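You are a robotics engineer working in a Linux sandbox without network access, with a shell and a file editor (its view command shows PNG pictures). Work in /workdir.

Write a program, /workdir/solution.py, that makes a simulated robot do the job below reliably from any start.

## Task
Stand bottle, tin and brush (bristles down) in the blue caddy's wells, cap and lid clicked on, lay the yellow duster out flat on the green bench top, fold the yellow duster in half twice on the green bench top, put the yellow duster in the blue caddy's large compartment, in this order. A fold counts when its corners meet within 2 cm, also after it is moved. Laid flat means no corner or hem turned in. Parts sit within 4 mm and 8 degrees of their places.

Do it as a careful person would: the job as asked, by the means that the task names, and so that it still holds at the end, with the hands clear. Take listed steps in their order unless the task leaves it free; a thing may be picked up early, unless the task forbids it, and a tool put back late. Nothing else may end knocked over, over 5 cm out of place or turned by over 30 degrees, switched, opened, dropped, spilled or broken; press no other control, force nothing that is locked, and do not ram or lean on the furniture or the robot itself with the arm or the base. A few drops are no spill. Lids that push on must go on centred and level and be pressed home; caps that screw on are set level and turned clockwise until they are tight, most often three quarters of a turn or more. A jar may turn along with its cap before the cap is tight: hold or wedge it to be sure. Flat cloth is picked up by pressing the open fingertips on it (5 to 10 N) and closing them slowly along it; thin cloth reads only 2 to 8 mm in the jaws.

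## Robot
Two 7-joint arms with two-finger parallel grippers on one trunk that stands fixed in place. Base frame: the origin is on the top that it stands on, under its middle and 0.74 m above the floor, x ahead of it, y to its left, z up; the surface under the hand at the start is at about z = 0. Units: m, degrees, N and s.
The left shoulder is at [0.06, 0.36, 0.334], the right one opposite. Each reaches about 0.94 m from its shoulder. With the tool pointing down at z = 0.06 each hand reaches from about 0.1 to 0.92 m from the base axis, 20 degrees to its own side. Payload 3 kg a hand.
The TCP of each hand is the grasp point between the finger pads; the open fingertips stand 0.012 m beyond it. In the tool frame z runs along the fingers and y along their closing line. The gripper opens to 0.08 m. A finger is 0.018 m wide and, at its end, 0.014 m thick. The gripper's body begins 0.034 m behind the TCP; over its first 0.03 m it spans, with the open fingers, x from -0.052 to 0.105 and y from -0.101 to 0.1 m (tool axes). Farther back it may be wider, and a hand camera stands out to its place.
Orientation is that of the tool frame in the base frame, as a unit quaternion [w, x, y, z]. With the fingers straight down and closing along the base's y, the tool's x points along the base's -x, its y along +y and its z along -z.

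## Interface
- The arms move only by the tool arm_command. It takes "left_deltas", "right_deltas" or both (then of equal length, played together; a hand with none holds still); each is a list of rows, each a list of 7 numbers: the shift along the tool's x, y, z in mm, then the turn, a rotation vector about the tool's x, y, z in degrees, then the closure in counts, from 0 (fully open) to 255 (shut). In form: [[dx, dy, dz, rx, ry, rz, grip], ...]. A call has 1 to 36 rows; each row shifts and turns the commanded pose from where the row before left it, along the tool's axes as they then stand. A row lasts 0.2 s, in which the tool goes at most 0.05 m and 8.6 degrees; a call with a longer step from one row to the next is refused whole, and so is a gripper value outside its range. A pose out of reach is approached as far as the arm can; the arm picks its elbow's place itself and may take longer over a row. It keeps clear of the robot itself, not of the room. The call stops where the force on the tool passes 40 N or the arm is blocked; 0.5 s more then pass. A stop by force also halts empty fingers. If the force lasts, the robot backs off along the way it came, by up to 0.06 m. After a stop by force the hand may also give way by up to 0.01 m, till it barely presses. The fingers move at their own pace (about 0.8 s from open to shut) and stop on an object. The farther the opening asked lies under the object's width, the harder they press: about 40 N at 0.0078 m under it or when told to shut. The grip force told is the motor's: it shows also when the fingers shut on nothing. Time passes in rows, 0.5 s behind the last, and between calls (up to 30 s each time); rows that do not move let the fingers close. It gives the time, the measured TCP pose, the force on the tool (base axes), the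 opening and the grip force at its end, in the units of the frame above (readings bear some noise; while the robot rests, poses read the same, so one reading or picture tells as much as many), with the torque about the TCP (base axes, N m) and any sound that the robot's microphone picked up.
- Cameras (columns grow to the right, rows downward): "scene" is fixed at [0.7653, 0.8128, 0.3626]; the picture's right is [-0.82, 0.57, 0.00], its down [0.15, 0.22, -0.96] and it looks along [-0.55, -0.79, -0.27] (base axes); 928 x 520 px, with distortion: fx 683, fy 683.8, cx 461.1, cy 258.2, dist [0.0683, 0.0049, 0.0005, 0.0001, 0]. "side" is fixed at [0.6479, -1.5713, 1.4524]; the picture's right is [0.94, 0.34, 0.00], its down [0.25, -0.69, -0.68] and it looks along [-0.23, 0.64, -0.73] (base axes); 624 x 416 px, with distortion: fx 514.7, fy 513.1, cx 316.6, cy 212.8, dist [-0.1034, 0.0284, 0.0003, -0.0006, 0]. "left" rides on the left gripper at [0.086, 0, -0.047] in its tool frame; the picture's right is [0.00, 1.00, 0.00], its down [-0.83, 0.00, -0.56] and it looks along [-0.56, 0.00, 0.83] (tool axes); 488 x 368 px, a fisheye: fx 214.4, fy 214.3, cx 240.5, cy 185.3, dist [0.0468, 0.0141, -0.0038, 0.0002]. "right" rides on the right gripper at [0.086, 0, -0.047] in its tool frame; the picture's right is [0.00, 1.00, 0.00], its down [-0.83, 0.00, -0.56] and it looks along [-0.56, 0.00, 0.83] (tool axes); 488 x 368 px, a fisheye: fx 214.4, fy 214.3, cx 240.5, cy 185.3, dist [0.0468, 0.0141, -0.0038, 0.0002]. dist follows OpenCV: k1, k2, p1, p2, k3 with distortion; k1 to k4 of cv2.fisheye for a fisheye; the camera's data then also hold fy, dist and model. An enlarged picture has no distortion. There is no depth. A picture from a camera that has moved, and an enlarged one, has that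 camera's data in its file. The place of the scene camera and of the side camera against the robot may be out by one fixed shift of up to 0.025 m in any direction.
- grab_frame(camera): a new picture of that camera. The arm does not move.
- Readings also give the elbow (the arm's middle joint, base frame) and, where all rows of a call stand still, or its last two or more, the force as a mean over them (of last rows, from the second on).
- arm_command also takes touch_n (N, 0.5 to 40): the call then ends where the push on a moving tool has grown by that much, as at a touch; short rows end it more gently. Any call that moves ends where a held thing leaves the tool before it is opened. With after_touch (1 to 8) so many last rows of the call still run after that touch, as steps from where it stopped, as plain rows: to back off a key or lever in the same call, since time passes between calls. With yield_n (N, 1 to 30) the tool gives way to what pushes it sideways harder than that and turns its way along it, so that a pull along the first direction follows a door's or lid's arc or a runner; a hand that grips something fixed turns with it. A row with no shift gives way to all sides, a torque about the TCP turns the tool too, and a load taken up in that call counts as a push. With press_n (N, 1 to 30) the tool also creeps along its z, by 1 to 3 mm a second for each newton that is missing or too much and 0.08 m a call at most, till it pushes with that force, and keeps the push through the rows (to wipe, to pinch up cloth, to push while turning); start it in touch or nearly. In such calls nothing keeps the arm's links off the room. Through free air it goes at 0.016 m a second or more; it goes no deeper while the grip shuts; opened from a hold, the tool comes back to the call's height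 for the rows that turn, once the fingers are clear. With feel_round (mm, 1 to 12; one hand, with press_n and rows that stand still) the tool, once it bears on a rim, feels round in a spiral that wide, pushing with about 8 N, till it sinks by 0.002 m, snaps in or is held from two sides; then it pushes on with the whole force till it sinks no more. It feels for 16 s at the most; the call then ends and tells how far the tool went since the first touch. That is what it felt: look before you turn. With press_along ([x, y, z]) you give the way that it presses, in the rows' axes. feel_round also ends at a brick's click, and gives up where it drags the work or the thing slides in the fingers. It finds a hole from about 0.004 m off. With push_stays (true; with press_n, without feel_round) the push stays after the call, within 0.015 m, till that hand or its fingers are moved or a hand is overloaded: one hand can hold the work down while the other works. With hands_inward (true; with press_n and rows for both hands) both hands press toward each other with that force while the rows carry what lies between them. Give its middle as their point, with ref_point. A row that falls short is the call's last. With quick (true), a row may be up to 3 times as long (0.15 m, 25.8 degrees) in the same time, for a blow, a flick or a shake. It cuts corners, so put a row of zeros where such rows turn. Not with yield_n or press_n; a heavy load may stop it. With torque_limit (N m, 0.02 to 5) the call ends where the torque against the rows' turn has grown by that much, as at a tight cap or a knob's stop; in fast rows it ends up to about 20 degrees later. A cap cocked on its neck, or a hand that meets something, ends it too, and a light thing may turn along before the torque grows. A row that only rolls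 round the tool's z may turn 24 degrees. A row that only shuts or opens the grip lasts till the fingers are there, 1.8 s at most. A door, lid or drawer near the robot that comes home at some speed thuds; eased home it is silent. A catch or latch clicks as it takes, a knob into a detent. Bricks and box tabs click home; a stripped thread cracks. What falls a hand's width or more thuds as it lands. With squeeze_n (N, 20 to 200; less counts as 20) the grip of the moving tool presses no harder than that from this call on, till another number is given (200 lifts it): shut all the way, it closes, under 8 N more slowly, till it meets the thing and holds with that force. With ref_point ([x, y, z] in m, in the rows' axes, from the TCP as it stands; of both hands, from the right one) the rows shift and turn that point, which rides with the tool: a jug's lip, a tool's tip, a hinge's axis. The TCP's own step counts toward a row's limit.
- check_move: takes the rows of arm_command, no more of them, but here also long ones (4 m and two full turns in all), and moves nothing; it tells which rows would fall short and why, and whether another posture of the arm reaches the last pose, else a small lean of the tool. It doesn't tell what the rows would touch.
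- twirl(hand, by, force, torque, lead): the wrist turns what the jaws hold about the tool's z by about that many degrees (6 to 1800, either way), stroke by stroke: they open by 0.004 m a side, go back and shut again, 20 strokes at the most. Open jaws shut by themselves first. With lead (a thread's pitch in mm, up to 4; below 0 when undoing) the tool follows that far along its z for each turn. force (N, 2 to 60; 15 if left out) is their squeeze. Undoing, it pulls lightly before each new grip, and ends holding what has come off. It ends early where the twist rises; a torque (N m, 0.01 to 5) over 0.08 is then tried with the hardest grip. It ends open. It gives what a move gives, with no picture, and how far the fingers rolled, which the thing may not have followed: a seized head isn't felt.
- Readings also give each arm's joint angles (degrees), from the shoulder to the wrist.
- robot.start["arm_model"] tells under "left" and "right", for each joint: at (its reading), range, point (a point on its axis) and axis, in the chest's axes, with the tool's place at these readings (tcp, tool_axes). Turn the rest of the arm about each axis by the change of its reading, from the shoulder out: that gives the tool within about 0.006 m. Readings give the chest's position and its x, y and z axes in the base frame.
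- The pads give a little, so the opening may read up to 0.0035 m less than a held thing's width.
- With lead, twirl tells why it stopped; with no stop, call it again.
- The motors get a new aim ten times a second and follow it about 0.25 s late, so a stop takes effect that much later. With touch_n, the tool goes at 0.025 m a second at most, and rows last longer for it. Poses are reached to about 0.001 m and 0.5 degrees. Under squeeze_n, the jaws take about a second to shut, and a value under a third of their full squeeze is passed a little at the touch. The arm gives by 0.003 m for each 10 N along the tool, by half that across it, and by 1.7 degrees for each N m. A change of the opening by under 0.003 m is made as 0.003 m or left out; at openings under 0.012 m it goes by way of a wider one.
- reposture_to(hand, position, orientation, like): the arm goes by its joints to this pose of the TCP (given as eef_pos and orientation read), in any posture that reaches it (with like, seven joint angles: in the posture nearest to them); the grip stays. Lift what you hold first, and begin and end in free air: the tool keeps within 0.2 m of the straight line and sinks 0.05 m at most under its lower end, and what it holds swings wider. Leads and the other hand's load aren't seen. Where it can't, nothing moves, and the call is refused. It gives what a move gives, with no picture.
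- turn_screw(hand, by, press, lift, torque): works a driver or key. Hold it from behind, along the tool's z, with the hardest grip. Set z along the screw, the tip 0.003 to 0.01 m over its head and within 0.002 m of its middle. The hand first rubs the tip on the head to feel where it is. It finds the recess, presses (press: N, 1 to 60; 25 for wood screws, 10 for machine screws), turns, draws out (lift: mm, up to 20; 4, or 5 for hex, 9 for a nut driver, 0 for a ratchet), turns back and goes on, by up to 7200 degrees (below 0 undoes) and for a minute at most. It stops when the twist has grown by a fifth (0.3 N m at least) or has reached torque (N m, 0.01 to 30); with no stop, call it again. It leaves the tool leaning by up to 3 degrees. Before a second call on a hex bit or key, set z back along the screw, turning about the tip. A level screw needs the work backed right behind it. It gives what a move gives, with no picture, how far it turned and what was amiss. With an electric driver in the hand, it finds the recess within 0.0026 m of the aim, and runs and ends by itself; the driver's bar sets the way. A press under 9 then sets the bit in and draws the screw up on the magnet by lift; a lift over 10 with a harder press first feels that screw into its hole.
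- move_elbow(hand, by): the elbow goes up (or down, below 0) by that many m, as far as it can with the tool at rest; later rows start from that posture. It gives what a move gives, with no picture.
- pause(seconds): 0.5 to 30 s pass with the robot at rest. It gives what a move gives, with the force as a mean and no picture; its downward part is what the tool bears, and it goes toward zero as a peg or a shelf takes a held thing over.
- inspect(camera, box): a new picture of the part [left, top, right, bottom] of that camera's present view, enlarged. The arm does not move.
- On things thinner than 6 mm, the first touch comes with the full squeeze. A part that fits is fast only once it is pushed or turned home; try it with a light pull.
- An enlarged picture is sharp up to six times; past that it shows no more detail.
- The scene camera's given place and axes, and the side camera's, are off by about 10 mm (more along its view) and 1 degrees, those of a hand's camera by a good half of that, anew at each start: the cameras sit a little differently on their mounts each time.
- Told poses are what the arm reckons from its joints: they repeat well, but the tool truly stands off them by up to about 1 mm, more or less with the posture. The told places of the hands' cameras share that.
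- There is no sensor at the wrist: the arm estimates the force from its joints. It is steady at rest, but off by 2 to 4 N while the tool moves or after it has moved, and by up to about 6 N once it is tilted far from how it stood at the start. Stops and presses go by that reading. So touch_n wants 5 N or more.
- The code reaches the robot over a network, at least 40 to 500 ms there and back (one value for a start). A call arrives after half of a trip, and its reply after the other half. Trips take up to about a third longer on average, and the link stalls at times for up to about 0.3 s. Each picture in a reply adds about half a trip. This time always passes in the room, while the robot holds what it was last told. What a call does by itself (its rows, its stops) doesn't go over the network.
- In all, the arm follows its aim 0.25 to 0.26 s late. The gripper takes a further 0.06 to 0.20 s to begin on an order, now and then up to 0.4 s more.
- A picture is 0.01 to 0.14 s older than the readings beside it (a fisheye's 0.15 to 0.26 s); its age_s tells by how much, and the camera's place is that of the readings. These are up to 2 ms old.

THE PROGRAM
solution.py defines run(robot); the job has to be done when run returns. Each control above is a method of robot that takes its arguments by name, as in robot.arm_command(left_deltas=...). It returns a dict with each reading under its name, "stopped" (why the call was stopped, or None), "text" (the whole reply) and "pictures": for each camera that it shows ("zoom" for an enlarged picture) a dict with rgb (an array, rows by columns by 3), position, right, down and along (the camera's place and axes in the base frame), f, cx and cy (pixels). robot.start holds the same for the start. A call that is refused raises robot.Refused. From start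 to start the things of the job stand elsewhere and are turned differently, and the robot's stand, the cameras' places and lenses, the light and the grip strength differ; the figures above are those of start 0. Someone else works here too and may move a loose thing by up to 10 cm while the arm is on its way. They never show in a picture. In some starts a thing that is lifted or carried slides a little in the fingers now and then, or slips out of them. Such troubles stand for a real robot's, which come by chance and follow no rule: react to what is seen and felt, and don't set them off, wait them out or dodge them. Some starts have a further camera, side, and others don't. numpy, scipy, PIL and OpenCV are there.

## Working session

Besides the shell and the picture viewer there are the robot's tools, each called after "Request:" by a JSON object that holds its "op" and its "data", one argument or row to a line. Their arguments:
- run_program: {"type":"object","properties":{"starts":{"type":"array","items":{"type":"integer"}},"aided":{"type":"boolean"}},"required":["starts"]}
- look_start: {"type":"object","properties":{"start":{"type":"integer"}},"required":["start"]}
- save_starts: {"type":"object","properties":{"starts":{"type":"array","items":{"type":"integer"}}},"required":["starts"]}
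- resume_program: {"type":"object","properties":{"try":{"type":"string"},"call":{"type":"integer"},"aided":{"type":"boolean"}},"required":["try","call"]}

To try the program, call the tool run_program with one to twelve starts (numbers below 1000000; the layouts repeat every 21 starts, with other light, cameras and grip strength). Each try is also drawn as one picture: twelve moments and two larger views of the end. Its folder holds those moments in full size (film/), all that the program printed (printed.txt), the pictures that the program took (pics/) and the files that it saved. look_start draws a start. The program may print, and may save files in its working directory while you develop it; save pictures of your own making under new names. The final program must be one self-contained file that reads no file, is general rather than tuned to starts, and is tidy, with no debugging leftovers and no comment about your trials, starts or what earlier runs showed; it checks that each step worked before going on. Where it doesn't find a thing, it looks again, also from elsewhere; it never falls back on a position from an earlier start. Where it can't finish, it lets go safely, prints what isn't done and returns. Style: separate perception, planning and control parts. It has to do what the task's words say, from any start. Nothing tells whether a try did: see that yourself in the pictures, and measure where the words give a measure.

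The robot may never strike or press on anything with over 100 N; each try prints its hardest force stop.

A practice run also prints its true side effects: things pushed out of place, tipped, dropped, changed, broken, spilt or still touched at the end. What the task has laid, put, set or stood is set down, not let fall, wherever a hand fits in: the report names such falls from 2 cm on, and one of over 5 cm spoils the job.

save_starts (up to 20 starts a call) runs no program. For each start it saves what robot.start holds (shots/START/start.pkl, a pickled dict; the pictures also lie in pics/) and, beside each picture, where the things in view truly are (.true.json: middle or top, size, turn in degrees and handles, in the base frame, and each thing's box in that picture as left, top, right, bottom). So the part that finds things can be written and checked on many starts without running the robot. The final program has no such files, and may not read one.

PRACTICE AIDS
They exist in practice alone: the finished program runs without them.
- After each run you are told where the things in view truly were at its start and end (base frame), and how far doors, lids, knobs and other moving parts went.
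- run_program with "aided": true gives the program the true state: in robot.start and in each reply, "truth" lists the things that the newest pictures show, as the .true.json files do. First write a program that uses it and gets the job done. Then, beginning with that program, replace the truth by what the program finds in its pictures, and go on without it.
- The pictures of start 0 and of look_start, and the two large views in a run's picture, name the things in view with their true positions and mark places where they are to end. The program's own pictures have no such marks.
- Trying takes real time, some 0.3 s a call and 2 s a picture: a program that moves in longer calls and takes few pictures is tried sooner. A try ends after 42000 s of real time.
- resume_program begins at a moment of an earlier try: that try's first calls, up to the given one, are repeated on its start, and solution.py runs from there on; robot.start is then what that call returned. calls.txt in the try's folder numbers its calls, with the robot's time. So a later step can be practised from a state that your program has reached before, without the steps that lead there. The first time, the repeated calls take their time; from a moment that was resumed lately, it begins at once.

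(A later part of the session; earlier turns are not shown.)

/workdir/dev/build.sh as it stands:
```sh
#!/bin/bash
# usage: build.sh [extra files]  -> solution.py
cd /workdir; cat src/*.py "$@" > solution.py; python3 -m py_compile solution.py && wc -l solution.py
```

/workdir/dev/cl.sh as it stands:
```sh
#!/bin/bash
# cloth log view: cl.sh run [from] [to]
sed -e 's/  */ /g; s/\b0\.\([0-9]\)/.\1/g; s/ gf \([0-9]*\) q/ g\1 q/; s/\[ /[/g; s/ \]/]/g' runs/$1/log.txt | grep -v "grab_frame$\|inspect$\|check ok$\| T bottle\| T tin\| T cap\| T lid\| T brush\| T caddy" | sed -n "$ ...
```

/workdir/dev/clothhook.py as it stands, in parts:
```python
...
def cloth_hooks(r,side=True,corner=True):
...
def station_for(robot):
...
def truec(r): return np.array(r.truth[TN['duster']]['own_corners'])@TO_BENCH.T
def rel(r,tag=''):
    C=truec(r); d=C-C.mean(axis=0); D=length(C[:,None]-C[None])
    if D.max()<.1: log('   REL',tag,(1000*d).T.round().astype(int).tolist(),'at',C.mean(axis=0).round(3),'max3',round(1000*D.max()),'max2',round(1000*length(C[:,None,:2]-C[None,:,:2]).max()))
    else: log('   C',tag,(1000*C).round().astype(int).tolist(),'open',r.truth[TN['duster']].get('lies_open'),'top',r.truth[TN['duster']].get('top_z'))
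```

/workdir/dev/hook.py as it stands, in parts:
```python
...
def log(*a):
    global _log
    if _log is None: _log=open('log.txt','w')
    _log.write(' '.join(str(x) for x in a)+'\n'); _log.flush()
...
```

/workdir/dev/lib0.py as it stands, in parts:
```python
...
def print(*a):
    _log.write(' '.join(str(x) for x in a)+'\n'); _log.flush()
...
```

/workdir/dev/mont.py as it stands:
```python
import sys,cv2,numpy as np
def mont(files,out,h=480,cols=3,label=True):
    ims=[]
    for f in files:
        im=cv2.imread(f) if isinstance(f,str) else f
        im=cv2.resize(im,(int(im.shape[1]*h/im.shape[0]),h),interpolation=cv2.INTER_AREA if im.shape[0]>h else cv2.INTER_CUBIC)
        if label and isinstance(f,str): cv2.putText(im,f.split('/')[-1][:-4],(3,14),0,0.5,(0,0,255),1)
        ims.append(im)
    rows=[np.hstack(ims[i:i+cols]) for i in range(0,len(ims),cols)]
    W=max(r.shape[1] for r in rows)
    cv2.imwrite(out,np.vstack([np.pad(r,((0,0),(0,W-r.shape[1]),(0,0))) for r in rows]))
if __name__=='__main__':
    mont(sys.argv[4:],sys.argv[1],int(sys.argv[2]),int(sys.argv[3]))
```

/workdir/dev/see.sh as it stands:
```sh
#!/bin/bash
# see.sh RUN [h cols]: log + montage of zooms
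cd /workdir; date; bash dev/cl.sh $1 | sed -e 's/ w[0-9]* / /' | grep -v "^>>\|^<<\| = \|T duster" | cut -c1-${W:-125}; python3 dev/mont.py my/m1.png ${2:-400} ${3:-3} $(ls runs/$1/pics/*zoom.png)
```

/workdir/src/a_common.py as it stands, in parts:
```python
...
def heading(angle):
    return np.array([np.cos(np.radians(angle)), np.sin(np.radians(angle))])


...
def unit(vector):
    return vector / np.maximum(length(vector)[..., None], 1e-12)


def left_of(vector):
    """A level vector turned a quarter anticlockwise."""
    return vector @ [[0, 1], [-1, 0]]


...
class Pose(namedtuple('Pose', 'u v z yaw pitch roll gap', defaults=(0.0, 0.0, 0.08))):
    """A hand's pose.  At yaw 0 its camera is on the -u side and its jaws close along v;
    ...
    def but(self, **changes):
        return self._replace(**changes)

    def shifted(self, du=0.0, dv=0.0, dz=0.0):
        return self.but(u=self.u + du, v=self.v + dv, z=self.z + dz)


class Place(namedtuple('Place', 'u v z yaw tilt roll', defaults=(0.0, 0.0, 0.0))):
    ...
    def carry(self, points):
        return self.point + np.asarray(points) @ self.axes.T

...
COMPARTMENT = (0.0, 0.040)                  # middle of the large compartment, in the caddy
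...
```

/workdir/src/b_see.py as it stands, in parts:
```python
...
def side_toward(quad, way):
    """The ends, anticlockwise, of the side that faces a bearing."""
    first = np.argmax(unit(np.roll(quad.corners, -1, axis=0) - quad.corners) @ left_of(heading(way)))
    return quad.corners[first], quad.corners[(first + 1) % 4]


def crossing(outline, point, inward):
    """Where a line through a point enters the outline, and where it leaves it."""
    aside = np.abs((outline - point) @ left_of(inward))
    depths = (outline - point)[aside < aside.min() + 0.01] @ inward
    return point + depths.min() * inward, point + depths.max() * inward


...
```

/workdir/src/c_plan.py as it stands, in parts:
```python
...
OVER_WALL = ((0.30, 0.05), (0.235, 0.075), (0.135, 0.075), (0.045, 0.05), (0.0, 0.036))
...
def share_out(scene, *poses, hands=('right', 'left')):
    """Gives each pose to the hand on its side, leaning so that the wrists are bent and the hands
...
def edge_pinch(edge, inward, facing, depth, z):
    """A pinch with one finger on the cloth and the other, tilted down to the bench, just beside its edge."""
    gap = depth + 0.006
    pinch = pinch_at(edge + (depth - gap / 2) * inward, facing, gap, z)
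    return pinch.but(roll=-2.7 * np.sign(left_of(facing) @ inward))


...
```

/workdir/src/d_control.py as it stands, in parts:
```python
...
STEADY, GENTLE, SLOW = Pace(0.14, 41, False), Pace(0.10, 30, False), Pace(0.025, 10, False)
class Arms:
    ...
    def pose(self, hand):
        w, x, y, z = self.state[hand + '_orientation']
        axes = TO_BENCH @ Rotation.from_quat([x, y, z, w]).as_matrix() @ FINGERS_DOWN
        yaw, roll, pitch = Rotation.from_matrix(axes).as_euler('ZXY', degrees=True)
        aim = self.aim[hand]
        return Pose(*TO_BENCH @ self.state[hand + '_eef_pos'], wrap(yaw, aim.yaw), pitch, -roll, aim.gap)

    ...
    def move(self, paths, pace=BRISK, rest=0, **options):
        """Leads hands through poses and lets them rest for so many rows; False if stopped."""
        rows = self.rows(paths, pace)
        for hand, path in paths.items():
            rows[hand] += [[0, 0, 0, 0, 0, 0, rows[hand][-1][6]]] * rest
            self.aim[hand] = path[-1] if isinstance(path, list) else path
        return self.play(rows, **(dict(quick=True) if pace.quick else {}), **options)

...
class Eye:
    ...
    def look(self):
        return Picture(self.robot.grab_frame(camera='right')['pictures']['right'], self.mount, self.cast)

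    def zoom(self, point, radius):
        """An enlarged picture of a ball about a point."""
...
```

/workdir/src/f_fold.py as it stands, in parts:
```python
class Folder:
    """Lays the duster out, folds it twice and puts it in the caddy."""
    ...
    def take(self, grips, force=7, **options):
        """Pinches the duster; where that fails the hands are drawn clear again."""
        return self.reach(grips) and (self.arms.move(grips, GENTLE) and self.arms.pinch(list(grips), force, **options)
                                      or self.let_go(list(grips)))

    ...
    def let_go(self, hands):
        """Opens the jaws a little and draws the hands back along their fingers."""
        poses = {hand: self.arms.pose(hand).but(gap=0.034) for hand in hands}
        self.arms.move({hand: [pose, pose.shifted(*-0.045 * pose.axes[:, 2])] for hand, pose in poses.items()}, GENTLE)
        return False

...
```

```bash
cd /workdir; W=150 bash dev/see.sh 058_start10 400 4
```

```text
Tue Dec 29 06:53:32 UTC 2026
 #1 t124.3 l [.1007 .5404 .2196] [-35. .1 -.1] F [0. -0. -1.] gap .0801 g0 q [-114 31 119 153 -36 49 -46]
 #1 t124.3 r [.1873 .3102 .3258] [135.3 20. .3] F [0. -2. -0.] gap .0794 g0 q [55 8 6 107 -11 83 -26]
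 REL [[3, -3, -3, 3], [-3, -1, 4, 1], [7, 1, -4, -4]] at [.162 .194 .006] max3 14 max2 9
 QUAD [[.159, .193], [.308, .188], [.31, .336], [.166, .338]] sides [149. 148. 144. 145.] dent 3 skew 1
{right:(.1739, .2520, .0210, 87.3216, 0, 2.7000, .0420)}
 #4 t126.6 r [.1734 .2514 .0595] [87.3 .1 2.7] F [-0. 1. 0.] gap .0416 g0 q [58 20 2 140 -9 21 26]
 #6 t127.8 r [.1749 .2524 .0219] [87.3 .1 2.7] F [-2. -1. -0.] gap .0416 g0 q [58 27 1 138 -10 16 27]
 #7 t129.8 r [.187 .2526 .0153] [87.3 -.3 2.7] F [-2. 0. 9.] gap .0133 g4 q [57 28 0 138 -11 15 26]
 #8 t131.1 r [.1925 .2526 .0156] [87.1 -.2 2.7] F [-3. 0. 7.] gap .0035 g14 q [57 27 0 139 -11 15 26]
 REL shut [[17, -9, -5, -3], [-7, -2, 13, -3], [18, 0, -10, -9]] at [.173 .2 .013] max3 41 max2 30
 #10 t132.9 r [.2133 .2502 .0569] [87. -0. 2.8] F [-2. -1. 1.] gap .0035 g14 q [53 20 2 142 -10 19 22]
 REL lift [[14, 1, 3, -19], [-6, -5, 12, -1], [22, 13, 4, -40]] at [.191 .196 .048] max3 70 max2 34
 #12 t136.2 r [.4523 .2723 .1448] [90.2 5. 0.] F [-2. -1. 1.] gap .0035 g14 q [33 13 -5 132 -1 40 -17]
 C hang [[468, 215, 162], [455, 209, 158], [443, 226, 147], [310, 249, 9]] open .18 top .162
 #14 t139.8 r [.6617 .2717 .0312] [90.3 5. -.1] F [-1. -4. 2.] gap .0035 g14 q [16 39 -8 110 4 36 -38]
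 C in [[681, 216, 47], [667, 210, 47], [662, 225, 36], [489, 190, 7]] open .28 top .048
 #16 t141.5 r [.6841 .271 .06] [90.2 5. 0.] F [-2. -0. -0.] gap .0451 g0 q [15 37 -8 108 3 39 -40]
 C free [[707, 211, 5], [705, 210, 14], [684, 220, 11], [488, 188, 9]] open .34 top .044
 #18 t146.3 r [.6853 .2717 .0597] [90.2 5.1 -.5] F [0. -1. 1.] gap .0 g23 q [14 38 -8 107 3 40 -40]
 C ironed [[706, 210, 5], [704, 209, 14], [683, 219, 12], [491, 188, 9]] open .34 top .043
 #20 t148.4 l [.0998 .5399 .2206] [-35. .1 -.1] F [-0. 0. -1.] gap .0801 g0 q [-114 31 119 153 -37 50 -46]
 #20 t148.4 r [.6071 .3434 .326] [101.8 19.7 .4] F [-1. -1. -2.] gap .0801 g0 q [26 26 -9 81 -9 88 -37]
 C [[706, 210, 5], [704, 209, 14], [683, 219, 12], [491, 188, 9]] open .34 top .043
 QUAD [[.49, .189], [.702, .21], [.699, .354], [.542, .349]] sides [213. 144. 157. 168.] dent 27 skew 54
```

View /workdir/my/m1.png

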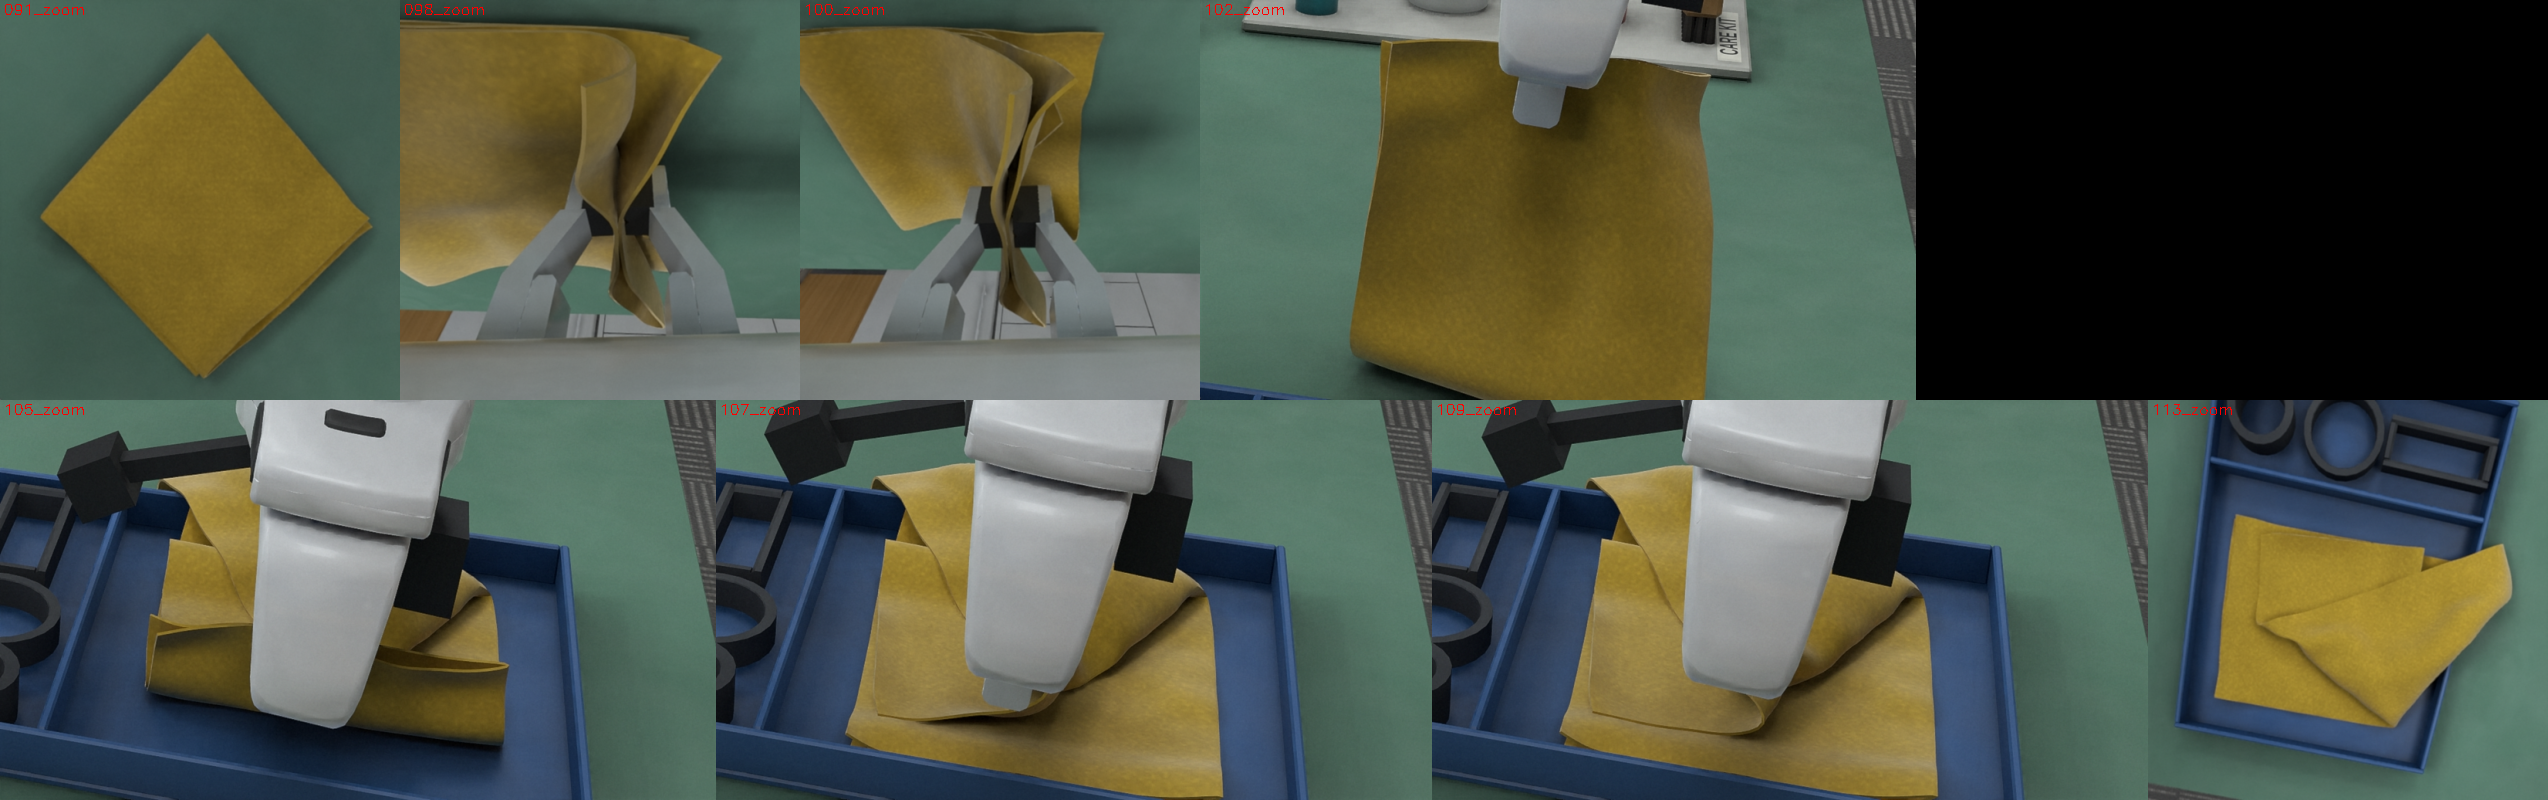

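```bash
cd /workdir
cat > dev/x59.py <<'E'
def nose_in(f,r,q,off=.034,d=.032,roll=2.7,force=8,twist=0,lean=25,prof=OVER_WALL,dv=.032,pitch=5):
    A=f.arms; hems,closed=side_toward(q,0); inw=left_of(unit(closed-hems))
    edge,_=crossing(f.outline,closed-off*unit(closed-hems),inw)
    p=edge_pinch(edge,inw,closed-hems,d,.009); g=share_out(f.scene,p.but(roll=np.sign(p.roll)*roll))
    f.take(g,force,sweep=inw); f.eye.zoom(A.pose('right').point,.07); rel(r,'shut')
    p=A.pose('right'); cad=f.scene.caddy; w=heading(cad.yaw); end=cad.carry([COMPARTMENT[0]+.066,COMPARTMENT[1]+dv,0])[:2]
    Q=lambda s,z: Pose(*(end-s*w),z,p.yaw+twist,pitch,-lean,0.0)
    for path in ([p.shifted(.004).but(z=.03),Q(*prof[0])],[Q(*prof[1])],[Q(.185,prof[1][1])],[Q(*x) for x in prof[2:]]):
        A.move({'right':path},GENTLE); f.eye.zoom(A.pose('right').point+[-.03,-.04,-.03],.11); rel(r,'s')
    f.let_go(['right']); rel(r,'free')
def run(robot):
    try:
        r,st=station_for(robot); cloth_hooks(r,False,False); f=Folder(st); A=f.arms
        q=f.look(.009,truec(r)[:,:2].mean(axis=0)+(.07,.07))
        nose_in(f,r,q); f.look(.012,np.array([.62,.28]))
    except Exception: log(traceback.format_exc()); print('crash')
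E
bash dev/build.sh dev/hook.py dev/clothhook.py dev/x59.py
```

```text
1619 solution.py
```

Request:
{"op": "resume_program", "data": {
  "try": "057_start10",
  "call": 69,
  "aided": true
}}

```text
start 10: the program ran to its end; ended at 145 s after 22 calls; force stops 0; side effects: none; picture: runs/059_start10/film.png
truly, at the start (base frame, m): spray bottle middle [0.02, 0.147, 0.051], turned 135.0 degrees; polish tin middle [0.105, 0.183, 0.025], turned 135.0 degrees; grille brush middle [0.208, 0.286, 0.025], turned 135.0 degrees; teal cap middle [0.078, 0.104, 0.02], turned 135.0 degrees; red lid middle [0.161, 0.239, 0.014], turned 135.0 degrees; yellow duster middle [0.354, -0.015, 0.019], its own corners [[0.332, -0.123, 0.001], [0.287, -0.022, 0.001], [0.302, -0.011, 0.013], [0.46, -0.025, 0.001]], 25% lying open; green bench top top [0.248, -0.177, 0.0], turned 135.0 degrees; blue caddy's large compartment top [0.636, -0.24, 0.004], turned 135.0 degrees; blue caddy middle [0.608, -0.269, 0.013], turned 135.0 degrees
truly, at the end (base frame, m): spray bottle middle [0.02, 0.147, 0.051], turned 135.0 degrees; polish tin middle [0.105, 0.183, 0.025], turned 135.0 degrees; grille brush middle [0.208, 0.286, 0.025], turned 135.0 degrees; teal cap middle [0.078, 0.104, 0.02], turned 135.0 degrees; red lid middle [0.161, 0.239, 0.014], turned 135.0 degrees; yellow duster middle [0.641, -0.25, 0.008], its own corners [[0.544, -0.253, 0.021], [0.539, -0.244, 0.014], [0.54, -0.243, 0.006], [0.543, -0.248, 0.005]], 26% lying open; green bench top top [0.248, -0.177, 0.0], turned 135.0 degrees; blue caddy's large compartment top [0.636, -0.24, 0.004], turned 135.0 degrees; blue caddy middle [0.608, -0.269, 0.013], turned 135.0 degrees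; care kit board middle [0.126, 0.204, 0.004], turned 135.0 degrees
```

```bash
cd /workdir; W=150 bash dev/see.sh 059_start10 480 4
```

```text
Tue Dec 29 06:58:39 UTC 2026
 #1 t124.3 l [.1006 .5404 .2196] [-35. .1 -.1] F [0. -0. -1.] gap .0801 g0 q [-114 31 119 153 -36 49 -46]
 #1 t124.3 r [.1872 .31 .3257] [135.4 20. .2] F [-0. -2. -0.] gap .0794 g0 q [55 8 6 107 -11 83 -26]
 REL [[3, -3, -3, 3], [-3, -1, 4, 1], [7, 1, -4, -4]] at [.162 .194 .006] max3 14 max2 9
 QUAD [[.159, .192], [.309, .188], [.31, .335], [.165, .337]] sides [150. 147. 145. 145.] dent 4 skew 1
 #4 t126.6 r [.2991 .3011 .0598] [89.4 .2 -2.6] F [-0. -0. 0.] gap .0378 g0 q [47 24 -2 134 9 23 -7]
 #6 t127.8 r [.2991 .3017 .021] [89.4 -.3 -2.7] F [-2. -1. -0.] gap .0378 g0 q [46 30 -1 132 10 18 -8]
 #7 t130.5 r [.2864 .3031 .0153] [89.2 -.2 -2.9] F [-1. -1. 3.] gap .0143 g1 q [47 31 0 132 10 18 -7]
 STOP stopped in row 7 (right hand): the held thing left the tool; the commanded pose is now the measured 
 #8 t131.8 r [.2819 .3027 .0167] [89.1 -.2 -3.] F [-1. -3. 4.] gap .0073 g39 q [47 31 0 132 10 18 -7]
 REL shut [[4, -4, -3, 3], [-2, -2, 3, 0], [8, 2, -5, -6]] at [.164 .191 .007] max3 14 max2 8
 #10 t134.1 r [.3849 .3115 .049] [89. 5.1 -24.7] F [0. -1. -1.] gap .0032 g42 q [18 32 12 121 24 43 -36]
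 REL s [[3, -4, -2, 3], [-1, 0, 2, -1], [8, 3, -5, -6]] at [.269 .202 .007] max3 14 max2 8
 #12 t135.7 r [.45 .3107 .0747] [89.1 5.2 -25.] F [-1. -1. 1.] gap .0032 g42 q [14 30 10 116 22 50 -39]
 REL s [[3, -5, -2, 4], [0, -1, 1, -1], [8, 2, -5, -6]] at [.361 .197 .007] max3 13 max2 8
 #14 t137.0 r [.4994 .312 .075] [89.3 4.7 -25.4] F [-1. 1. -1.] gap .0032 g42 q [11 33 8 111 20 54 -42]
 REL s [[3, -5, -2, 4], [-1, 0, 2, 0], [8, 2, -4, -5]] at [.406 .2 .006] max3 14 max2 8
 #16 t140.0 r [.685 .3117 .0367] [88.9 5.2 -24.8] F [-0. -3. 0.] gap .0032 g42 q [2 53 3 80 14 68 -48]
 REL s [[5, -4, -4, 2], [-2, 0, 2, 0], [9, 3, -6, -7]] at [.557 .208 .012] max3 18 max2 9
 #18 t141.9 r [.7044 .3145 .0774] [88.8 5.2 -24.7] F [0. -2. -2.] gap .0339 g0 q [1 52 3 76 14 73 -48]
 REL free [[6, -4, -4, 2], [-2, 0, 2, 0], [10, 3, -6, -6]] at [.558 .208 .012] max3 18 max2 11
 #19 t143.7 l [.1001 .54 .2194] [-35. .1 -.1] F [-0. -1. 0.] gap .0801 g0 q [-114 31 119 153 -36 49 -46]
 #19 t143.7 r [.6071 .3432 .3259] [101.8 20. .2] F [-0. -0. 0.] gap .0801 g0 q [21 26 -2 81 -11 89 -36]
 #20 t144.9 swing r [.6071 .3441 .3255] [101.8 20. .2] F [-2. -1. -1.] gap .0801 g0 q [30 27 -14 81 -6 88 -39]
 REL [[6, -4, -4, 2], [-2, 0, 2, 0], [10, 3, -6, -6]] at [.558 .208 .012] max3 18 max2 11
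 QUAD [[.554, .208], [.698, .205], [.703, .348], [.562, .354]] sides [144. 143. 141. 147.] dent 5 skew 3
```

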